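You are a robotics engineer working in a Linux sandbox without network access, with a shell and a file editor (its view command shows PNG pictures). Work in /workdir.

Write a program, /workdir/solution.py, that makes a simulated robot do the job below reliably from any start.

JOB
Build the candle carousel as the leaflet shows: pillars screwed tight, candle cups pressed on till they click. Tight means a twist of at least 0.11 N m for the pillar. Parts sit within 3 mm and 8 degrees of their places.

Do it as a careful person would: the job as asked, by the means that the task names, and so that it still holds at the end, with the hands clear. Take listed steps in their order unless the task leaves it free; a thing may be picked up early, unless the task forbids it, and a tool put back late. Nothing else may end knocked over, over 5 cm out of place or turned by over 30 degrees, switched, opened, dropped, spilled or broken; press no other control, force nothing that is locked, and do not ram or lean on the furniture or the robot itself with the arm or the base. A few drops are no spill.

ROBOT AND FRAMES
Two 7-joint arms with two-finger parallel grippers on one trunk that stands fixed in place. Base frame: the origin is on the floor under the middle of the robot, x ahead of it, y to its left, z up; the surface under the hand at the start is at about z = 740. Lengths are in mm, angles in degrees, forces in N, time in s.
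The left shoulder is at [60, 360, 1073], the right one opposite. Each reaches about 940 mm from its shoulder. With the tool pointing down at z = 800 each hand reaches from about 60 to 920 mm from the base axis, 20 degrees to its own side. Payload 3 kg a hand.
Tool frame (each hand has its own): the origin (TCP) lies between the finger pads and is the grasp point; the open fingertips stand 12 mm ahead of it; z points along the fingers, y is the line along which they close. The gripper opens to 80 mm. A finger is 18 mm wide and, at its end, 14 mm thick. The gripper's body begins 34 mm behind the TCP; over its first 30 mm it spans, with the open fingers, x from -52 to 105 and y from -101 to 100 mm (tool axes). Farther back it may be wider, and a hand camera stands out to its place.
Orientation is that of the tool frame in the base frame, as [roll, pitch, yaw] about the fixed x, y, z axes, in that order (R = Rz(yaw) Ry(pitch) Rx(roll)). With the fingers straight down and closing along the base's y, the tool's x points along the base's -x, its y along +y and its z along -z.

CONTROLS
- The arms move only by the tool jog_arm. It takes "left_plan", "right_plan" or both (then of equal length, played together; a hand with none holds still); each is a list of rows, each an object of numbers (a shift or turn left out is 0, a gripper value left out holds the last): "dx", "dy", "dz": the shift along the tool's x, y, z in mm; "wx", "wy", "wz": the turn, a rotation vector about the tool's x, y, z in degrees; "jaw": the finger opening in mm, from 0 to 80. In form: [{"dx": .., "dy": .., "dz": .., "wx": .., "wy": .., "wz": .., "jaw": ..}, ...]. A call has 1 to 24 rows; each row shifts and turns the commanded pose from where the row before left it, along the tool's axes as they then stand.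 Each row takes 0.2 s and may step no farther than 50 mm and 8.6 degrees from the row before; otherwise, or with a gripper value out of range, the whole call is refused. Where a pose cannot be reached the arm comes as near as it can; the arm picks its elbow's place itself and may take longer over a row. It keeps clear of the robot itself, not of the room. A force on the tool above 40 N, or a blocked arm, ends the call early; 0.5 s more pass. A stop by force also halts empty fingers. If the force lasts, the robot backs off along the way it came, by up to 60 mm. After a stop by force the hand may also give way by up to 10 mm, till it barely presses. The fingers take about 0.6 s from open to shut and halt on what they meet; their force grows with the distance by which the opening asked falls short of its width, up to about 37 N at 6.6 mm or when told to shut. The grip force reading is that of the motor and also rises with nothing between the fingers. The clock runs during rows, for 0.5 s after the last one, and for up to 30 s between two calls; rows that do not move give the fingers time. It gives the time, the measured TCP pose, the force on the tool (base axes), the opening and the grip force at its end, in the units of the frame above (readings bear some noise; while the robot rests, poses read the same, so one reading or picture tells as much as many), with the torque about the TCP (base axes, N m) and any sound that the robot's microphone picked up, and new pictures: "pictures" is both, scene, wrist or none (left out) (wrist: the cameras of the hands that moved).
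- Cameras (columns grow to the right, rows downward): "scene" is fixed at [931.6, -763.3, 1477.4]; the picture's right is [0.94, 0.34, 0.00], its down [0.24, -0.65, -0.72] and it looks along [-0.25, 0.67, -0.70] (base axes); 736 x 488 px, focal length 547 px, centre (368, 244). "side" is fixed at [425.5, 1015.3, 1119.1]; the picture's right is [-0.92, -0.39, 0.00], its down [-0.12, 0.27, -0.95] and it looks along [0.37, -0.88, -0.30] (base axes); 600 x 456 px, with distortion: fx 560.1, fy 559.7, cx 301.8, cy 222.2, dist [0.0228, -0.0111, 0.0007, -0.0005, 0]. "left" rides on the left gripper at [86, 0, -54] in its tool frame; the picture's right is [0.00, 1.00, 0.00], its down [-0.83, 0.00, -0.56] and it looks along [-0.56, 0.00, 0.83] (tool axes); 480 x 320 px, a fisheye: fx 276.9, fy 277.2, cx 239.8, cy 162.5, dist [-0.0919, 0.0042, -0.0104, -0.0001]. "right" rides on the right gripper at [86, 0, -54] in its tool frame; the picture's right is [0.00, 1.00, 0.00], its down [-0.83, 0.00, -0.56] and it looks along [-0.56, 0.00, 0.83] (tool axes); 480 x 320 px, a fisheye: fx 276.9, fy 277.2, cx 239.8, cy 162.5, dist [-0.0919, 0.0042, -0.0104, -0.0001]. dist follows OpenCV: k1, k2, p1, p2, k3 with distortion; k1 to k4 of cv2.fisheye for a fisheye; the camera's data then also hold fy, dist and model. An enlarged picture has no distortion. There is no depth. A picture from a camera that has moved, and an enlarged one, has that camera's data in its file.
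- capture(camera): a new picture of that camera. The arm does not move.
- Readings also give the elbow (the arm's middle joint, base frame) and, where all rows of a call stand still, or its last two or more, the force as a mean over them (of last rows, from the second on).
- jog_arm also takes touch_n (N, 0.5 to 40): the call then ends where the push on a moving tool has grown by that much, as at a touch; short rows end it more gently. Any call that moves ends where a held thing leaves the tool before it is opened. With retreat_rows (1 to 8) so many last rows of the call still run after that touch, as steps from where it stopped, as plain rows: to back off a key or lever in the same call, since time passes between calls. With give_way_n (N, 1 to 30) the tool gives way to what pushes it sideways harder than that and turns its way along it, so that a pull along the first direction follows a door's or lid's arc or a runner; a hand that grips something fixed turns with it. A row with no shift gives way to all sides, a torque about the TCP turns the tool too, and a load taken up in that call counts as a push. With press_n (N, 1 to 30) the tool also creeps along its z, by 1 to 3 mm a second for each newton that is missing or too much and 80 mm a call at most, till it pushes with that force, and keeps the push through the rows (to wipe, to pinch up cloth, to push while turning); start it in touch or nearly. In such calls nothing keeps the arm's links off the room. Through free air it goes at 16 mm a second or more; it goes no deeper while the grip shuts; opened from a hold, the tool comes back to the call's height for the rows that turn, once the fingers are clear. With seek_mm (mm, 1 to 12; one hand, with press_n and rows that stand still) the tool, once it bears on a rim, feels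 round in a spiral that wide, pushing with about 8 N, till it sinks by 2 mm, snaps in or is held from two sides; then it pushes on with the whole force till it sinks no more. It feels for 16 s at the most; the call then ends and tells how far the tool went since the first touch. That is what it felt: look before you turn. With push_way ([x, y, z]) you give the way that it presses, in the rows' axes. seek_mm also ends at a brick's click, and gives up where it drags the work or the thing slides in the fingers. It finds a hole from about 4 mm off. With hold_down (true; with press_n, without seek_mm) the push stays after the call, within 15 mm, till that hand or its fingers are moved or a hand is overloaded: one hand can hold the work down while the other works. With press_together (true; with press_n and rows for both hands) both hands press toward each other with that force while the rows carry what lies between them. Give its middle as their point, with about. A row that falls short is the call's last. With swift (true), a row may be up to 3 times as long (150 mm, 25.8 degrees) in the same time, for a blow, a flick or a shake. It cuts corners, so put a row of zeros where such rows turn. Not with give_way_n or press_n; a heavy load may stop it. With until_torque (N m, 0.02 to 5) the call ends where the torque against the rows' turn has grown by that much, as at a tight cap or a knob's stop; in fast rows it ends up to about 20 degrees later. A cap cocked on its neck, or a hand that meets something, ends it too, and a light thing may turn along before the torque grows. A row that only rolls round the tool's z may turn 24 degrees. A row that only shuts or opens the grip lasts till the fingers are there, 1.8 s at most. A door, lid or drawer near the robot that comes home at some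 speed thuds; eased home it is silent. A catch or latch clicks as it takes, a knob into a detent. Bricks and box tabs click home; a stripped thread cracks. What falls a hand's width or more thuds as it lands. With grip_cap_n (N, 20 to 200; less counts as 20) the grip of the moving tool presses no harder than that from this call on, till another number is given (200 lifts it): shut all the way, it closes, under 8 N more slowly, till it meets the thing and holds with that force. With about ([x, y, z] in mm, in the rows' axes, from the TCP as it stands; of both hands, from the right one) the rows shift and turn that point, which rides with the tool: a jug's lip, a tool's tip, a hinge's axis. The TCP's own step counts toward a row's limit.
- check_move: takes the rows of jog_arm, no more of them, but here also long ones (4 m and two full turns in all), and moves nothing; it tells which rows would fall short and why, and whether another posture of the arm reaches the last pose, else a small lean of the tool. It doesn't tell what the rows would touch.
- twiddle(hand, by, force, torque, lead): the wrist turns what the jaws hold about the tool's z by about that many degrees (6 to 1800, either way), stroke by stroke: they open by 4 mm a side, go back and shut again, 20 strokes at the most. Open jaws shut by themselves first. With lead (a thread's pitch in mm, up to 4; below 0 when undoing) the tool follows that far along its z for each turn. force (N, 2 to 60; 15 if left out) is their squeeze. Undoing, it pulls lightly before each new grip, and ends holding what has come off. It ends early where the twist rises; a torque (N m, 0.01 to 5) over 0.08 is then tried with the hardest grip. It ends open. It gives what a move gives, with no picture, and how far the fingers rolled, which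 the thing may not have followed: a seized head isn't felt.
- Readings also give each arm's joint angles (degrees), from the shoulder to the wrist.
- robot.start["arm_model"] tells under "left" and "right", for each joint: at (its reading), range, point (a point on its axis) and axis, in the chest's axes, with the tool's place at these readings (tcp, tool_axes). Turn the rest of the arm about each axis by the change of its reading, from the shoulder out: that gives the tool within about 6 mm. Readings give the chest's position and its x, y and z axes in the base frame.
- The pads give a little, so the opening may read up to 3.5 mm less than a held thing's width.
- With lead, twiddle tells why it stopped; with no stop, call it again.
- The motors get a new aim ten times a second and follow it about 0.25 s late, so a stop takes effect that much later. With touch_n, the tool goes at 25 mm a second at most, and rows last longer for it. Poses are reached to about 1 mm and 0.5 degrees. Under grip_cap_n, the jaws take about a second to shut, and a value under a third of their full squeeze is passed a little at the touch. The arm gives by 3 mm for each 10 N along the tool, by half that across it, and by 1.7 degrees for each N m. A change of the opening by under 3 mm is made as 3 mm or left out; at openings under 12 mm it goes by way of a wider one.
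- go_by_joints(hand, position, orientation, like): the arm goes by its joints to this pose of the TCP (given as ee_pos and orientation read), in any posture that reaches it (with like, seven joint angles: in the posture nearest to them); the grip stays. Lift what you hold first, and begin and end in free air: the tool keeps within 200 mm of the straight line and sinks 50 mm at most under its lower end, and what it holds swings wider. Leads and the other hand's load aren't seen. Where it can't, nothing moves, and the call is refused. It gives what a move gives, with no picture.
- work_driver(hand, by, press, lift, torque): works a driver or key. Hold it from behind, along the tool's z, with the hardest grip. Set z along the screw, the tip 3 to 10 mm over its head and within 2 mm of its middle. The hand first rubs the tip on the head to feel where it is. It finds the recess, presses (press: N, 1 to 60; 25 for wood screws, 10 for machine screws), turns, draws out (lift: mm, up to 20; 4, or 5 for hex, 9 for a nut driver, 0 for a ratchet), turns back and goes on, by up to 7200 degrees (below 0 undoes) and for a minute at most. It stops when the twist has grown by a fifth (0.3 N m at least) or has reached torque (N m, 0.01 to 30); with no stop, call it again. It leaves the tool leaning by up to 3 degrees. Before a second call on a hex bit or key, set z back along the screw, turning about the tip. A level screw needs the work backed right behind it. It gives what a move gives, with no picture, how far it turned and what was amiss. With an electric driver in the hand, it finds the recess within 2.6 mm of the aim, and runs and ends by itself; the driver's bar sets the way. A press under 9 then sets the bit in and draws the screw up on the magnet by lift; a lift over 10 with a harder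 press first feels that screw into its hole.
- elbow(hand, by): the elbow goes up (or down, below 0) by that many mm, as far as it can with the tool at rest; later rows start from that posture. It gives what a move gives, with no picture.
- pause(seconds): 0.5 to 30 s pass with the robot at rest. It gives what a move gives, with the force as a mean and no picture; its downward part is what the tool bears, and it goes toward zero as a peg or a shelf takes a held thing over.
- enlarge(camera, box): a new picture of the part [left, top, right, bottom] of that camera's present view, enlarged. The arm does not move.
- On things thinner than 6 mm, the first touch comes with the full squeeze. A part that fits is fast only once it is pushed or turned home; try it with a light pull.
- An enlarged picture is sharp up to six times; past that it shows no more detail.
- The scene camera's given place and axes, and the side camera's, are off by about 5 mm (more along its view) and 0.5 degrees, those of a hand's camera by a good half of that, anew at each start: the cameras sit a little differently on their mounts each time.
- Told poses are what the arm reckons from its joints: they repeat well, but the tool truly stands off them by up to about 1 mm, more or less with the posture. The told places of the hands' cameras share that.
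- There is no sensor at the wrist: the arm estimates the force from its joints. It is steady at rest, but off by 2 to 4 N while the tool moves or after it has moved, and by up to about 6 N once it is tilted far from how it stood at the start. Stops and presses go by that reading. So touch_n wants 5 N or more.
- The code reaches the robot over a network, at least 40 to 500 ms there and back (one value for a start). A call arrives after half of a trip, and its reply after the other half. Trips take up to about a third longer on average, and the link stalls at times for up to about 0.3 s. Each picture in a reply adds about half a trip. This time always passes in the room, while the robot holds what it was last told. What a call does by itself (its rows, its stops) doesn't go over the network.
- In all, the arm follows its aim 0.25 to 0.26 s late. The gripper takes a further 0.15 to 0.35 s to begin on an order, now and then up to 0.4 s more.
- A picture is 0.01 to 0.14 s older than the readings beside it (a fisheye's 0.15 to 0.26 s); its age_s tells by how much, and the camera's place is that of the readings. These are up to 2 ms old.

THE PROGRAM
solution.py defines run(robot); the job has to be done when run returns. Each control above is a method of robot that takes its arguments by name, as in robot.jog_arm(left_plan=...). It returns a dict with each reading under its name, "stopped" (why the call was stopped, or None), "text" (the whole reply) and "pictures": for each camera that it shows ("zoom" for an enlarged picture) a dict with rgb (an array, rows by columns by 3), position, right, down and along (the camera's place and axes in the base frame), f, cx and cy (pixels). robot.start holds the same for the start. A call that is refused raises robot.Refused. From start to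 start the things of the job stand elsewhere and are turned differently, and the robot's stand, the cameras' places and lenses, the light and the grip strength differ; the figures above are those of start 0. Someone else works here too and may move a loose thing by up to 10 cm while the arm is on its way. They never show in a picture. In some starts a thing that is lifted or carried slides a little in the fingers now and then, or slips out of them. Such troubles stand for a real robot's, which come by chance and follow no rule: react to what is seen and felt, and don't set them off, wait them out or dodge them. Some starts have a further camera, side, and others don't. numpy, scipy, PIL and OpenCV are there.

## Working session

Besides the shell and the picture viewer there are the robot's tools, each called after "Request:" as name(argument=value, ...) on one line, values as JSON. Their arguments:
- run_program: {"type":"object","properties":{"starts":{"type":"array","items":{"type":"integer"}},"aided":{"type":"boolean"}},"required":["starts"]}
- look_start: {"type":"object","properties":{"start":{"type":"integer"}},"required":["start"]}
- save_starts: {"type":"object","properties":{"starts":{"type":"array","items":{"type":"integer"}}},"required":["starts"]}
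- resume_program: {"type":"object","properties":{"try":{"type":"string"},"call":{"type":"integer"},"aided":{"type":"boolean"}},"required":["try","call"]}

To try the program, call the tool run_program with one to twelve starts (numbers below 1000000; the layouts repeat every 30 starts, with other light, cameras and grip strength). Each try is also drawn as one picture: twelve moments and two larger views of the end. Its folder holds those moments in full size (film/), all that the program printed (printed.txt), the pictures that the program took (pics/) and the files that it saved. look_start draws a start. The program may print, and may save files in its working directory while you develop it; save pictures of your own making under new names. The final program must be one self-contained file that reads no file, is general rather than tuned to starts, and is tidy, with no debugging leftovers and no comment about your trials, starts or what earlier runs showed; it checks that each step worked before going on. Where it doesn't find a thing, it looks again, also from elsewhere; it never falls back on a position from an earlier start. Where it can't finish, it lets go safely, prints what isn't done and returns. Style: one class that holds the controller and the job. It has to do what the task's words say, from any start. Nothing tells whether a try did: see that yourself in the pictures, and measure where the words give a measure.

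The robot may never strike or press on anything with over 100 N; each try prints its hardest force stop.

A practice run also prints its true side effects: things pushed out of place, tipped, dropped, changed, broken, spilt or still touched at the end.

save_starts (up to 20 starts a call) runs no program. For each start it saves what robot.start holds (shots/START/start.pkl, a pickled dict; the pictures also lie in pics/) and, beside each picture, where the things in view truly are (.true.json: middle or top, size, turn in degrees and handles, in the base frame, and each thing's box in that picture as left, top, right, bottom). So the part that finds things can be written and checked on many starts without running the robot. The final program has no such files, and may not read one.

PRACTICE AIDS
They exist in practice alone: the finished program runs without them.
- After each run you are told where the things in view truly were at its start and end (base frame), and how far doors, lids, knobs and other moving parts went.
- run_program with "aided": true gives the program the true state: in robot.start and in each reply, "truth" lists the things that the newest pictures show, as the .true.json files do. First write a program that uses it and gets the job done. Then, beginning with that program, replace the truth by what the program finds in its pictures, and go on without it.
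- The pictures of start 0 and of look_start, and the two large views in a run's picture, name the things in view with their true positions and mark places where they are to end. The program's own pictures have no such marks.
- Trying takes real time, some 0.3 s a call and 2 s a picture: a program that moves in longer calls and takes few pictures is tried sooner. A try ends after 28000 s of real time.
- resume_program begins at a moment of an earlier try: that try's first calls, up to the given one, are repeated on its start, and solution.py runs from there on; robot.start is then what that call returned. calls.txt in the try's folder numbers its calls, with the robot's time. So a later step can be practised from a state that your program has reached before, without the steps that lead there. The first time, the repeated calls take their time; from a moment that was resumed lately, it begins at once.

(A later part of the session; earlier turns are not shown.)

View /workdir/pics/m1.png

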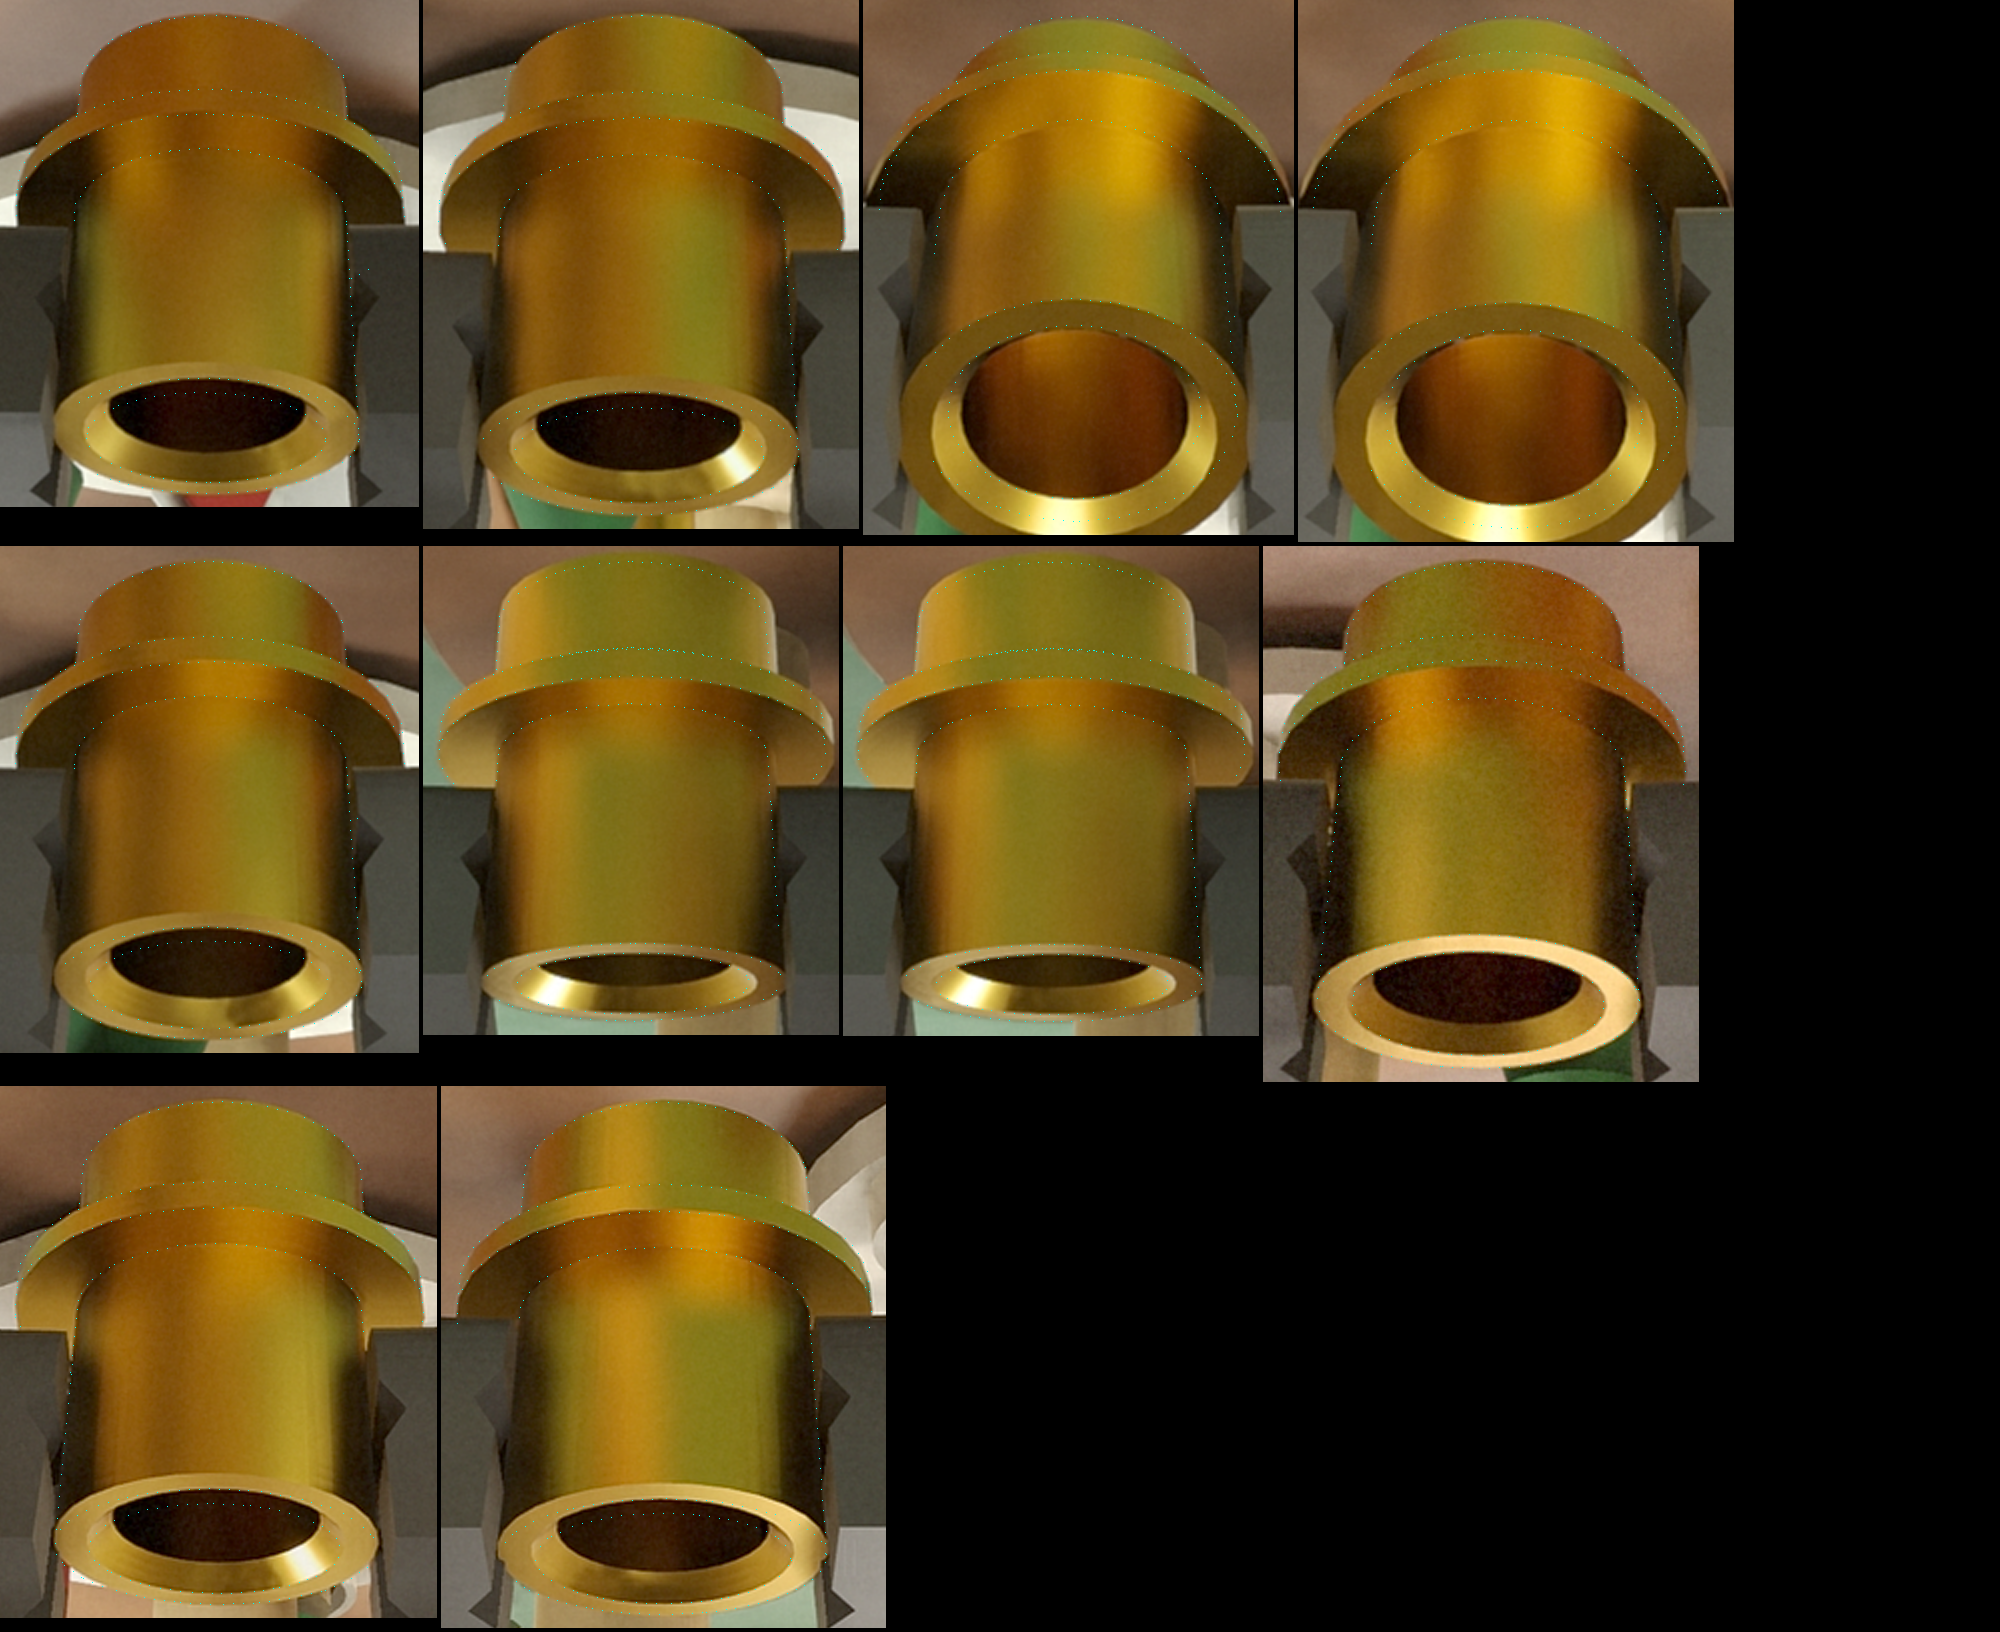

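```bash
cd /workdir && cat src/0_head.py src/1_vision.py
```

```text
"""Builds the candle carousel in the order of its leaflet.

Lengths are in mm, angles in degrees, poses are 4 x 4 matrices in the base frame.
Every part is a set of convex solids with its origin under the middle of its foot.
The same solids serve to find a part by its colours, to measure it by its edges
and to keep the hands clear of it.
"""
from contextlib import suppress
from functools import lru_cache
from itertools import count, product
from types import SimpleNamespace

import cv2
import numpy as np
from scipy.ndimage import maximum_filter1d
from scipy.spatial import ConvexHull
from scipy.spatial.transform import Rotation


def shift(x=0.0, y=0.0, z=0.0):
    pose = np.eye(4)
    pose[:3, 3] = x, y, z
    return pose


def turn(x=0.0, y=0.0, z=0.0):
    pose = np.eye(4)
    pose[:3, :3] = Rotation.from_rotvec([x, y, z], degrees=True).as_matrix()
    return pose


def polar(radius, angle, z=0.0):
    return shift(radius * np.cos(np.radians(angle)), radius * np.sin(np.radians(angle)), z)


def pointing(azimuth, tilt=0.0):
    """A hand whose camera is on the side of the azimuth, with its fingers tilted toward that side."""
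    return turn(z=azimuth) @ turn(y=-tilt) @ turn(x=180)


def carry(pose, points):
    return np.asarray(points) @ pose[:3, :3].T + pose[:3, 3]


def heading(pose):
    return np.degrees(np.arctan2(pose[1, 0], pose[0, 0]))


def lean(pose):
    return np.degrees(np.arccos(np.clip(pose[2, 2], -1, 1)))


def wrap(angle, period=360):
    return (angle + period / 2) % period - period / 2


def lathe(*profile, at=np.eye(4)):
    """Corners of a round solid from (radius, height) pairs."""
    angles = np.linspace(0, 2 * np.pi, 64 if profile[0][0] > 30 else 24, endpoint=False)
    grow = 1 + (np.pi / len(angles)) ** 2 / 6
    return carry(at, [(grow * r * np.cos(a), grow * r * np.sin(a), z) for r, z in profile for a in angles])


def mouth(radius, z, at=np.eye(4)):
    """The rim of a hole, as a thin disc."""
    return lathe((radius, z - 0.3), (radius, z), at=at)


def prism(half_width, *side):
    """Corners of a solid from its (x, z) side view."""
    return np.array([(x, y, z) for x, z in side for y in (-half_width, half_width)], float)


def box(xs, ys, zs):
    return np.array(list(product(xs, ys, zs)), float)


STUDS = [polar(71, a, 20) for a in (0, 180)]
PEGS = [polar(90, a, 20) for a in (45, 135, 315, 225)]
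RINGS = {'tree': polar(34, 150, 7), 'house': polar(34, 30, 7), 'dog': polar(34, 270, 7)}
HOLDERS = [shift(x, 0, 8) for x in (-112, -70, -28, 14)]
SPIKES = [shift(x, 0, 8) for x in (62, 112)]
FOOT = ('pale', lathe((11, 0), (11, 8)))
BLADE = carry(shift(z=15) @ turn(x=31), [(x, s * y, z) for x, y in ((14, 4.5), (78, 17), (85, 9))
                                         for s in (-1, 1) for z in (-1, 1)])
SOLIDS = {
    'base': [('brown', lathe((110, 0), (110, 17), (107, 20))), ('brass', lathe((12, 20), (12, 24))),
             ('steel', lathe((4, 24), (4, 40), (2, 43)))]
            + [('steel', lathe((3, 0), (3, 12), at=p)) for p in STUDS]
            + [('brass', lathe((3, 0), (3, 6.5), (2, 8), at=p)) for p in PEGS],
    'pillar': [('pale', lathe((11, 0), (11, 15), (7.5, 20))),
               ('pale', lathe((7.5, 20), (9.5, 30), (9.5, 105), (7, 113))),
               ('pale', lathe((7, 113), (11, 119), (11, 125))), ('pale', lathe((4, 125), (4, 140), (2, 143)))],
    'platter': [('white', lathe((50, 0), (50, 7))), ('pale', lathe((9, 7), (9, 31), (4, 38))),
                ('brass', lathe((4, 38), (4, 170)))]
               + [('white', s) for p in RINGS.values() for s in (lathe((15, 0), (15, 6), at=p), mouth(11.7, 6, p))],
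    'tree': [FOOT, ('green', lathe((12, 11), (7, 23.5))), ('green', lathe((11, 23.5), (6, 36))),
             ('green', lathe((9, 36), (0.7, 52)))],
    'house': [FOOT, ('red', prism(9, (-10, 8), (10, 8), (10, 31), (0, 41.3), (-10, 31))),
              ('white', prism(10.6, (-12.8, 30), (-11.5, 28.7), (0, 41), (0, 43))),
              ('white', prism(10.6, (12.8, 30), (11.5, 28.7), (0, 41), (0, 43))),
              ('black', prism(0.3, (-5, 8), (5, 8), (5, 20), (2.5, 24), (-2.5, 24), (-5, 20)) - (0, 9, 0))],
    'dog': [FOOT, ('brown', prism(7, (-10, 8), (9, 8), (8, 33.5), (-1.5, 33.5), (-11, 16))),
            ('brown', prism(7, (-2, 34), (9, 33.5), (15, 37), (15, 41.5), (8.4, 47), (-2, 47))),
            ('red', box((-2, 9), (-7.4, 7.4), (30.5, 33.5))), ('black', box((-1.7, 4), (-8.2, 8.2), (34.4, 46.2)))],
    'cup': [('brass', lathe((11, 0), (11, 7))), ('brass', lathe((11, 7), (15, 9), (15, 11))),
            ('brass', lathe((10.5, 11), (10.5, 28))), ('brass', mouth(8, 28))],
    'candle': [('red', lathe((6.5, 0), (6.5, 63), (2, 69))), ('white', lathe((0.6, 69), (0.6, 76)))],
    'beam': [('brown', box((-85, 85), (-11, 11), (0, 12))), ('brown', mouth(5.25, 12))]
            + [('brown', mouth(4.75, 12, shift(x))) for x in (-71, 71)],
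    'fan': [('pale', lathe((15, 0), (15, 25), (8, 29))), ('red', lathe((8, 29), (8, 47), (5, 50)))]
           + [('pale', carry(turn(z=a), BLADE)) for a in range(0, 360, 45)],
    'rack': [('pale', box((-134, 134), (-24, 24), (0, 8)))] + [('pale', lathe((2.3, 0), (2.3, 12), at=p)) for p in SPIKES]
            + [('pale', s) for p in HOLDERS for s in (lathe((12, 0), (12, 18), at=p), mouth(7.5, 18, p))],
    'leaflet': [('white', prism(212, (0, 0), (148, 260), (149, 259), (1, 0))), ('white', box((2, 190), (-212, 212), (0, 1)))],
    'pad': [('black', np.r_[box((-8.8, 8.8), (0, 9.5), (-5.5, 9.7)), box((-6, 6), (0, 9.5), (12,))])],
    'finger': [('steel', box((-8.8, 8.8), (9.8, 14), (-5.5, 12))),
               ('steel', np.r_[box((-8.5, 8.5), (7.6, 14), (-5.6,)), box((-11, 11), (14, 26), (-23, -36))])],
    'palm': [('white', np.r_[box((-21, 21), (-100, 100), (-34,)), box((-32, 32), (-100, 100), (-100, -75))])],
    'wrist': [('black', box((-52, -30), (-15, 15), (-85, -43))),
              ('black', carry(shift(93, 0, -66) @ turn(y=-34), box((-14, 14), (-14, 14), (-14, 14)))),
              ('black', prism(10, (28, -101), (28, -84), (82, -63), (88, -82))),
              ('white', lathe((46, -195), (46, -100))), ('black', box((-30, 30), (-104, 104), (-145, -85)))],
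}
# Each colour is a stretch in (log red/green, log blue/green, log brightness) against the table's, and its scatter.
COLOURS = {
    'table': ((0, 0, 0.15), (0, -0.03, -0.7), (0.06, 0.08, 0.3)),
    'white': ((0.23, 0.15, 0.8), (0.23, 0.12, 0.1), (0.06, 0.07, 0.3)),
    'pale': ((0.32, -0.03, 0.5), (0.45, -0.35, -0.2), (0.05, 0.08, 0.3)),
    'brown': ((0.45, 0.05, 0.05), (0.8, -0.55, -1.0), (0.08, 0.1, 0.4)),
    'brass': ((0.35, -0.6, 0), (0.75, -2.2, -1.5), (0.15, 0.18, 0.8)),
    'green': ((-0.3, -0.35, -0.6), (-0.62, -0.58, -0.9), (0.1, 0.15, 0.6)),
    'red': ((1.05, -0.1, -0.4), (1.7, -0.1, -1.0), (0.13, 0.25, 0.6)),
}
OTHER, HIDDEN = len(COLOURS), len(COLOURS) + 1
KINDS = ('leaflet', 'base', 'platter', 'fan', 'rack', 'beam', 'cup', 'cup', 'cup', 'cup', 'tree', 'house', 'dog')
# The turns at which a part is looked for, and the turn after which its outline repeats.
TURNS = dict(leaflet=range(-42, 43, 6), fan=range(0, 45, 5), rack=range(0, 360, 5), beam=range(0, 180, 6),
             house=(0, 60, 120), dog=range(0, 360, 60))
PERIODS = dict(base=180, platter=120, fan=45, house=360, dog=360)
# The ways to hold each part: (height, azimuth, tilt, offset toward the azimuth). The rough ones only serve to set
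# it down somewhere handier. SAME_AFTER gives the turn that makes no difference to a part that isn't round.
SQUARE = [(25, a, t, 0) for t in (0, -15, -30, -36, 15, 30) for a in range(0, 360, 90)]
GRASPS = {
    'base': [(38, 0, t, 0) for t in (0, -10, -20, -30)],
    'pillar': [(117, 0, t, 0) for t in (0, -10, -20)],
    'platter': [(148, 0, 0, 0)] + [(152, 0, t, 0) for t in (-10, -20)],
    'tree': [(24, 0, t, 0) for t in (0, -15, -30, -36)],
    'house': SQUARE,
    'dog': SQUARE,
    'cup': [(24.5, 0, 0, 0)] + [(26.5, 0, t, 0) for t in (-10, -20, -30, 15, 30)],
    'candle': [(51, 0, t, 0) for t in (0, -10)] + [(54, 0, t, 0) for t in (-20, -30, 15, 30)],
    'beam': [(14, 0, 0, x) for x in (-36, 36)],
    'fan': [(43, 0, 0, 0)] + [(44.5, 0, t, 0) for t in (-10, -20)],
}
STRETCHED = [(25, 0, t, 0) for t in (20, 33, 43)] + [(26, 0, 43, -6)]
ASKEW = [(h, a, t, x) for h, _, t, x in [(25, 0, 0, 0), *STRETCHED] for a in range(0, 360, 15)]
ROUGH = dict(tree=STRETCHED, cup=[(27.5, 0, 43, x) for x in (0, -5)], house=ASKEW, dog=ASKEW,
             fan=[(45, 0, -32, 2), (45, 0, 33, -2), (46, 0, 43, -4)], candle=[(58, 0, -42, 2)],
             pillar=[(121, 0, -35, 0)], platter=[(158, 0, -35, 0)], beam=[(15.5, 0, t, 0) for t in (0, 20, 35)])
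SAME_AFTER = dict(beam=180, house=360, dog=360)
# Where along its axis a part that has fallen over is taken.
WAISTS = dict(pillar=118, candle=55, tree=23, house=23, dog=23, cup=19, platter=100)
# How deep each part goes into or over its seat, how high it may stop and still have entered, and how wide it is held.
DEPTHS = dict(pillar=12, platter=19, tree=6, house=6, dog=6, cup=8, candle=18, beam=49, fan=18)
ENTERED = dict(pillar=7, platter=6, tree=3, house=3, dog=3, cup=5, candle=6, beam=4, fan=6)
WIDTHS = dict(base=8, pillar=22, platter=8, tree=24, house=26, dog=22, cup=24, candle=13, beam=22, fan=16)
# Shifts, toward the hand's camera and across, for one try after another at a seat.
PECKS = ((0, 0), (-1.3, 0), (1.3, 0), (0, 1.2), (0, -1.2), (-2.6, 0), (2.6, 0))
TIGHT = 0.115
HANDS = dict(left=1, right=-1)
NOWHERE = shift(x=-1000)
MARGINS = (1.5, 3, 4.5, 7.5, 12)
CELL, CORNER, EXTENT = 1.5, np.array([390.0, -825.0]), (1100, 580)


@lru_cache(None)
def shape(kind):
    """Faces and edges of a part's solids, points along the edges, and coloured points within."""
    planes, firsts, edges, sides, dots, inner = [], [], [], [], [], []
    hulls = [ConvexHull(corners) for _, corners in SOLIDS[kind]]
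    random = np.random.default_rng(0)
    for (colour, corners), hull in zip(SOLIDS[kind], hulls):
        first_edge = len(edges)
        firsts.append(sum(map(len, planes)))
        planes.append(np.unique(hull.equations.round(4), axis=0))
        for face, others in enumerate(hull.neighbors):
            for k, other in enumerate(others):
                if other > face and hull.equations[face, :3] @ hull.equations[other, :3] < 0.9999:
                    edges.append(corners[np.delete(hull.simplices[face], k)])
                    sides.append(hull.equations[[face, other]])
        dots.append(np.concatenate([np.linspace(a, b, 2 + int(np.linalg.norm(b - a) / 4)) for a, b in edges[first_edge:]]))
        if colour in COLOURS:
            number = int(150 * hull.area / sum(h.area for h in hulls))
            mixed = random.beta(0.5, 0.5, (number, 1))
            points = mixed * random.choice(dots[-1], number) + (1 - mixed) * random.choice(dots[-1], number)
            inner += [(colour, p) for p in 0.85 * points + 0.15 * corners.mean(0)]
    corners, sides = np.concatenate([c for _, c in SOLIDS[kind]]), np.array(sides)
    middle = (corners.min(0) + corners.max(0)) / 2
    if kind in ('house', 'dog', 'tree', 'cup'):
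        inner += [('table', p) for p in lathe((28, 0), (32, 0))]
    return SimpleNamespace(planes=np.concatenate(planes), firsts=firsts, edges=np.array(edges), sides=sides,
                           sharp=(sides[:, 0, :3] * sides[:, 1, :3]).sum(1) < 0.88, corners=corners,
                           dots=dots, inner=inner,
                           middle=middle, radius=np.linalg.norm(corners - middle, axis=1).max())


@lru_cache(None)
def skin(kind):
    """Points about 5 mm apart all over a part's surface."""
    points = list(shape(kind).dots)
    for _, corners in SOLIDS[kind]:
        planes = ConvexHull(corners).equations
        grid = box(*(np.arange(low, high, 5) for low, high in zip(corners.min(0), corners.max(0))))
        gaps = grid @ planes[:, :3].T + planes[:, 3]
        points.append((grid - planes[gaps.argmax(1), :3] * gaps.max(1)[:, None])[abs(gaps.max(1) + 2.5) < 2.6])
    points = np.concatenate(points)
    return points[np.unique((points / 4).round(), axis=0, return_index=True)[1]]


def resting(kind, attitude):
    """The pose in which a part, turned like this, rests on z = 0 with its middle over the origin."""
    form = shape(kind)
    return shift(*-carry(attitude, form.middle)[:2], -carry(attitude, form.corners)[:, 2].min()) @ attitude


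def fallen_poses(kind):
    """The ways in which a part comes to rest when it has fallen over, each in all its turns."""
    centre = np.mean([point for colour, point in shape(kind).inner if colour != 'table'], 0)
    for face in range(0, 360, 90 if kind in SAME_AFTER else 360):
        lying = min((resting(kind, turn(y=slant) @ turn(z=face)) for slant in range(84, 108)),
                    key=lambda pose: carry(pose, centre)[2])
        yield [turn(z=angle) @ lying for angle in range(0, 360, 6 if shape(kind).radius > 35 else 15)]
    if kind == 'cup':
        yield [resting(kind, turn(y=180))]


def new_part(kind, pose, holder=None, serials=count()):
    """A thing in the room. Its holder is the part that it stands in or on, if that isn't the table."""
    return SimpleNamespace(serial=next(serials), kind=kind, pose=pose, holder=holder, fast=False, doubtful=False)


class Carousel:
    """The controller and the job. A step that goes wrong raises RuntimeError, and is tried again after a new look."""

    def __init__(self, robot):
        self.robot, self.reading = robot, dict(robot.start)
        self.arms, self.chest = robot.start['arm_model'], shift(*robot.start['chest position'])
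        self.lenses = {hand: robot.start['pictures'][hand] for hand in HANDS}
        self.aims = {hand: self.tool(hand) for hand in HANDS}
        self.mounts = {hand: np.linalg.inv(self.tool(hand)) @ self.camera_pose(self.lenses[hand]) for hand in HANDS}
        self.corrections = {hand: np.eye(4) for hand in HANDS}
        self.greens, self.surveys = {}, 0
        self.table, self.inland, self.site = 740, None, None
        self.active, self.held, self.grasp, self.origin = None, None, None, None
        self.opened, self.bare_tint = 80, 0.0
        self.parts = [new_part(kind, NOWHERE) for kind in KINDS]
        rack = self.the('rack')
        self.parts += [new_part(kind, rack.pose @ slot, rack)
                       for kind, slots in (('pillar', SPIKES), ('candle', HOLDERS)) for slot in slots]

    def the(self, kind):
        return next(item for item in self.parts if item.kind == kind)

    def stack(self, item):
        """The part and all that stands on it."""
        return [item] + [upper for other in self.parts if other.holder is item for upper in self.stack(other)]

    def besides(self, *items):
        return [item for item in self.parts if item not in items]

    def put_at(self, item, pose):
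        change = pose @ np.linalg.inv(item.pose)
        for other in self.stack(item):
            other.pose = change @ other.pose

    # ------------------------------------------------------------------ measuring by edges
< truncated lines 279-302 >
...cture, rays) - 0.5)
        smooth = cv2.GaussianBlur(rgb, (0, 0), 0.9)
        light = cv2.GaussianBlur(rgb.mean(2), (0, 0), 6)[..., None] + 25
        gx = cv2.Sobel(smooth, cv2.CV_32F, 1, 0, scale=1 / 8) / light
        gy = cv2.Sobel(smooth, cv2.CV_32F, 0, 1, scale=1 / 8) / light
        tensor = np.dstack([(gx * gx - gy * gy).sum(2), 2 * (gx * gy).sum(2)])
        return SimpleNamespace(
            camera=self.camera_pose(picture) @ correction, focal=focal, centre=centre, screens=list(screens),
            rgb=rgb, slopes=(gx, gy), grain=tensor / (np.linalg.norm(tensor, axis=2, keepdims=True) + 0.05 ** 2))

    @staticmethod
    def project(view, points):
        local = (points - view.camera[:3, 3]) @ view.camera[:3, :3]
        return view.centre + view.focal * local[..., :2] / np.maximum(local[..., 2:], 1)

    @staticmethod
    def in_frame(view, pixels, margin=3):
        return ((pixels > margin) & (pixels < np.array(view.rgb.shape[1::-1]) - 1 - margin)).all(-1)

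    @staticmethod
    def sample(image, pixels):
        pixels = np.asarray(pixels, np.float32)
        return cv2.remap(image, pixels[..., 0], pixels[..., 1], cv2.INTER_LINEAR)

    @staticmethod
    def in_sight(view, points, screens):
        """Which points the camera sees past the given parts."""
        seen = np.ones(len(points), bool)
        eye = view.camera[:3, 3]
        rays = points - eye
        for screen in screens:
            form, inverse = shape(screen.kind), np.linalg.inv(screen.pose)
            middle = carry(screen.pose, form.middle) - eye
            nearest = rays * np.clip(rays @ middle / (rays * rays).sum(1), 0, 1)[:, None]
            near = np.flatnonzero(seen & (np.linalg.norm(nearest - middle, axis=1) < form.radius))
            if len(near):
                start = (form.planes[:, :3] @ carry(inverse, eye) + form.planes[:, 3] + 0.12).astype(np.float32)
                end = (carry(inverse, points[near]) @ form.planes[:, :3].T + form.planes[:, 3] + 0.12).astype(np.float32)
                cut = start / np.where(np.abs(start - end) < 1e-6, 1e-6, start - end)
                enter = np.where(start > 0, np.where(end > 0, 2, cut), 0)
                leave = np.where((start <= 0) & (end > 0), cut, 1)
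                seen[near] = (np.maximum.reduceat(enter, form.firsts, 1)
                              >= np.minimum.reduceat(leave, form.firsts, 1)).all(1)
        return seen

    def outline(self, view, parts, screens):
        """Points a few pixels apart on the parts' visible edges, with the edges' normals in the picture."""
        edges = []
        for item in parts:
            form = shape(item.kind)
            eye = carry(np.linalg.inv(item.pose), view.camera[:3, 3])
            facing = (form.sides[..., :3] @ eye + form.sides[..., 3] > 0).sum(1)
            edges.append(carry(item.pose, form.edges[(facing == 1) | (facing == 2) & form.sharp]))
        edges = np.concatenate(edges)
        ends = self.project(view, edges)
        along = ends[:, 1] - ends[:, 0]
        lengths = np.minimum(np.linalg.norm(along, axis=1), 1500) + 1e-6
        reach = np.cumsum(lengths)
        marks = np.arange(1, reach[-1], np.clip(reach[-1] / 500, 2, 5))
        k = np.searchsorted(reach, marks)
        points = edges[k, 1] + (edges[k, 0] - edges[k, 1]) * ((reach[k] - marks) / lengths[k])[:, None]
        normals = along[k, ::-1] * (1, -1) / (np.linalg.norm(along[k], axis=1, keepdims=True) + 1e-9)
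        keep = np.flatnonzero(self.in_frame(view, self.project(view, points)))
        keep = keep[self.in_sight(view, points[keep], [*parts, *screens, *view.screens])]
        return points[keep], normals[keep]

    def traces(self, views, parts, screens, frame, spread, focus):
        """For each view the outline's pixels and normals, and how the pixels follow each freedom."""
        result = []
        for view in views:
            points, normals = self.outline(view, parts, screens)
            if focus:
                wanted = focus(carry(np.linalg.inv(parts[0].pose), points))
                points, normals = points[wanted], normals[wanted]
            if len(points) > 8:
                pixels = self.project(view, points)
                nudged = [carry(self.displacement(frame, step), points) for step in np.diag(spread) * 0.01]
                follow = np.stack([(self.project(view, p) - pixels) * 100 for p in nudged], -1)
                result.append((view, pixels, normals, follow))
        return result

    @staticmethod
    def displacement(frame, step):
        return frame @ shift(*step[:3]) @ turn(*step[3:]) @ np.linalg.inv(frame)

    def search_edges(self, traces, tries):
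        """The step, in units of the spread, that lays the outlines best on the pictures' edges."""
        random = np.random.default_rng(0)
        sweep = max(np.sqrt((follow ** 2).sum((1, 2)).mean()) for *_, follow in traces)
        best, width = np.zeros((1, 6)), 1.0
        while True:
            steps = best[random.integers(len(best), size=tries)] + random.uniform(-width, width, (tries, 6))
            steps[:len(best)] = best
            scores = np.zeros(tries)
            for view, pixels, normals, follow in traces:
                few = slice(None, None, 1 + len(pixels) // 300)
                grain = cv2.GaussianBlur(view.grain, (0, 0), max(0.8, sweep * width / 14))
                found = self.sample(grain, pixels[few] + np.einsum('nij,sj->sni', follow[few], steps, optimize=True))
                doubled = np.column_stack([normals[:, 0] ** 2 - normals[:, 1] ** 2, 2 * normals.prod(1)])
                scores += found.reshape(tries, -1) @ doubled[few].ravel().astype(np.float32) * few.step
            best = steps[np.argsort(-scores)[:12]]
            if sweep * width < 12:
                return best[0]
            width, tries = width / 3, max(tries // 2, 200)

    def nearest_edges(self, view, pixels, normals, width):
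        """How far along its normal each pixel lies from an edge of the picture, and how clear that edge is."""
        offsets = np.arange(-3 * width - 1, 3 * width + 1.1, 0.5)
        line = pixels[:, None] + offsets[:, None] * normals[:, None]
        gx, gy = (self.sample(slope, line) for slope in view.slopes)
        nx, ny = normals.T[..., None, None]
        across, along = (np.linalg.norm(g, axis=2) for g in (gx * nx + gy * ny, gx * ny - gy * nx))
        before, here, after = across[:, :-2], across[:, 1:-1], across[:, 2:]
        clear = np.maximum(here - 1.5 * along[:, 1:-1], 0) * ((here >= before) & (here > after))
        clear = clear ** 2 / (clear ** 2 + 0.03 ** 2)
        k = (np.arange(len(pixels)), np.argmax(clear * np.exp(-0.5 * (offsets[1:-1] / width / 1.5) ** 2), 1))
        peak = 0.25 * (after[k] - before[k]) / np.maximum(2 * here[k] - before[k] - after[k], 1e-6)
        return offsets[1:-1][k[1]] + np.clip(peak, -0.5, 0.5), clear[k]

    def fit(self, parts, views, spread, screens, frame, tries=1500, focus=None):
        """Moves the parts as one till their outline lies on the pictures' edges.

        The spread gives the shifts and turns, in the frame's axes, by which they may be off. The focus tells which
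        points, in the first part's frame, count. Returns the share of the outline that found an edge.
        """
        spread, origins = np.array(spread, float), [item.pose for item in parts]
        step, support = np.zeros(6), 0.0
        for widths in ((), (3, 2.5, 2), (1.5, 1.2, 1.2)):
            traces = self.traces(views, parts, screens, frame, spread, focus)
            if not traces:
                return 0.0
            change = self.search_edges(traces, tries) if tries and not widths else np.zeros(6)
            for width in widths:
                matrix, vector, found = 4 * np.eye(6), -4 * (step + change), []
                for view, pixels, normals, follow in traces:
                    gaps, clear = self.nearest_edges(view, pixels + follow @ change, normals, width)
                    found.append(clear / (1 + (gaps / width) ** 2) ** 2)
                    rows = np.einsum('ni,nij->nj', normals, follow)
                    matrix += 0.3 * (rows.T * found[-1]) @ rows
                    vector += 0.3 * (rows.T * found[-1]) @ gaps
                change += np.linalg.solve(matrix, vector)
                support = np.concatenate(found).mean()
            step += change * (spread > 0)
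            for item, origin in zip(parts, origins):
                item.pose = self.displacement(frame, step * spread) @ origin
        return support

    @staticmethod
    def hand_parts(tool, opening):
        """The two pads, the two fingers and the palm."""
        sides = [tool @ turn(z=a) @ shift(y=opening / 2) for a in (0, 180)]
        return [new_part(kind, side) for kind in ('pad', 'finger') for side in sides] + [new_part('palm', tool)]

    # ------------------------------------------------------------------ finding by colours

    @staticmethod
    def table_colour(view):
        red, green, blue = np.moveaxis(view.rgb, 2, 0)
        return np.median(view.rgb[(green > 1.04 * red) & (green > 1.08 * blue)], 0)

    def silhouette(self, view, parts, grow=0):
        """The pixels that the parts cover."""
        mask = np.zeros(view.rgb.shape[:2], np.uint8)
        for item in parts:
            for dots in shape(item.kind).dots:
                points = carry(item.pose, dots)
                points = points[(points - view.camera[:3, 3]) @ view.camera[:3, 2] > 10]
                if len(points):
                    cv2.fillConvexPoly(mask, cv2.convexHull(self.project(view, points).round().astype(np.int32)), 1)
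        return cv2.dilate(mask, np.ones((2 * grow + 1,) * 2, np.uint8)) > 0

    def label(self, view, green):
        """Gives each pixel of the view its colour's number."""
        logs = np.log(cv2.GaussianBlur(view.rgb, (0, 0), 0.7) + 4) - np.log(green + 4)
        tint = np.dstack([logs[..., 0] - logs[..., 1], logs[..., 2] - logs[..., 1], logs.mean(2)])
        gaps = []
        for first, last, scatter in COLOURS.values():
            offset, stretch = (tint - first) / scatter, np.subtract(last, first) / scatter
            along = np.clip(offset @ stretch / (stretch @ stretch), 0, 1)
            gaps.append(np.linalg.norm(offset - along[..., None] * stretch, axis=2))
        view.labels = np.argmin([*gaps, np.full_like(gaps[0], 3.2)], 0).astype(np.uint8)
        view.labels[self.silhouette(view, view.screens, 3) | (view.rgb.max(2) < 4)] = HIDDEN
        return view

    @staticmethod
    def merits(kind, colour):
        """What a pixel of each colour counts where this colour of the part is expected."""
        names = list(COLOURS)
        merit = np.full(HIDDEN + 1, -0.3, np.float32)
        merit[[names.index(c) for c, _ in SOLIDS[kind] if c in names]] = 0.4
        merit[[0, names.index(colour), HIDDEN]] = -1, 1, 0
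        return np.float32([0.1] + [-1] * OTHER + [0]) if colour == 'table' else merit

    def likeness(self, item, views, screens):
        """How well the pictures bear the part's colours where it is thought to be: -1 to 1, and 0 if unseen."""
        colours, points = zip(*shape(item.kind).inner)
        points = carry(item.pose, points)
        merits = np.array([self.merits(item.kind, colour) for colour in colours])
        total, number = 0.0, 0.25 * len(points)
        for view in views:
            pixels = self.project(view, points)
            seen = self.in_frame(view, pixels) & self.in_sight(view, points, screens) & (np.array(colours) != 'table')
            found = view.labels[tuple(pixels[seen].round().astype(int).T[::-1])]
            total += merits[seen][np.arange(len(found)), found].sum()
            number += (found != HIDDEN).sum()
        return total / number

    @staticmethod
    def plan_view(view, labels, z):
        """A view's labels laid on the plane at height z, on every second cell of the table's map."""
        cells = np.array([[0, 2 * CELL, CORNER[0]], [2 * CELL, 0, CORNER[1]], [0, 0, z]])
        cells[:, 2] -= view.camera[:3, 3]
        lens = np.array([[view.focal, 0, view.centre[0]], [0, view.focal, view.centre[1]], [0, 0, 1]])
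        return cv2.warpPerspective(labels, lens @ view.camera[:3, :3].T @ cells, (EXTENT[0] // 2, EXTENT[1] // 2),
                                   flags=cv2.WARP_INVERSE_MAP | cv2.INTER_NEAREST, borderValue=HIDDEN)

    def find_table(self, views):
        """Maps how far each spot lies within the table's edge, and hides what the views show beyond it."""
        green = np.any([self.plan_view(view, view.labels, self.table) == 0 for view in views], 0)
        green = cv2.morphologyEx(np.uint8(green), cv2.MORPH_OPEN, np.ones((9, 9), np.uint8))
        top = np.zeros_like(green)
        cv2.fillConvexPoly(top, cv2.convexHull(cv2.findNonZero(green)), 1)
        self.inland = cv2.distanceTransform(top, cv2.DIST_L2, 5) * 2 * CELL
        cells = np.argwhere(self.inland > 8)
        points = np.c_[CORNER + 2 * CELL * cells, np.full(len(cells), self.table)]
        for view in views:
            mask = np.zeros_like(view.labels)
            cv2.fillConvexPoly(mask, cv2.convexHull(self.project(view, points).astype(np.int32)), 1)
            view.labels[mask == 0] = HIDDEN

    def search(self, stack, poses, views, known):
        """Slides a stack in each of these poses over the free table; returns the pose in which its colours fit best."""
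        marks = [(item.kind, colour, carry(np.linalg.inv(stack[0].pose) @ item.pose, point))
                 for item in stack for colour, point in shape(item.kind).inner][::1 + len(stack) // 2]
        labels = [np.where(self.silhouette(view, known, 2), HIDDEN, view.labels) for view in views]

        @lru_cache(None)
        def evidence(kind, colour, level):
            merit = np.resize(np.int16(self.merits(kind, colour) * 10), 256)
            table = np.dstack([merit, np.int16(merit != 0) * 10])
            layers = sum(cv2.LUT(cv2.merge([self.plan_view(view, seen, level)] * 2), table)
                         for view, seen in zip(views, labels))
            return np.pad(layers, ((100, 100), (100, 100), (0, 0)))

        best, (rows, columns) = (-1, None), self.inland.shape
        for pose in poses:
            sums = np.zeros((rows, columns, 2), np.int16)
            for kind, colour, point in marks:
                x, y, z = carry(pose, point)
                i, j = 100 + round(x / 2 / CELL), 100 + round(y / 2 / CELL)
                sums += evidence(kind, colour, 4 * round(z / 4))[i:i + rows, j:j + columns]
            scores = sums[..., 0] / (sums[..., 1] + np.float32(6 * len(marks))) * (self.inland > 14)
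            scores = cv2.GaussianBlur(scores, (0, 0), 0.8)
            if scores.max() > best[0]:
                spot = CORNER + 2 * CELL * np.array(np.unravel_index(scores.argmax(), scores.shape))
                best = scores.max(), shift(*spot) @ pose
        return best[1]
```

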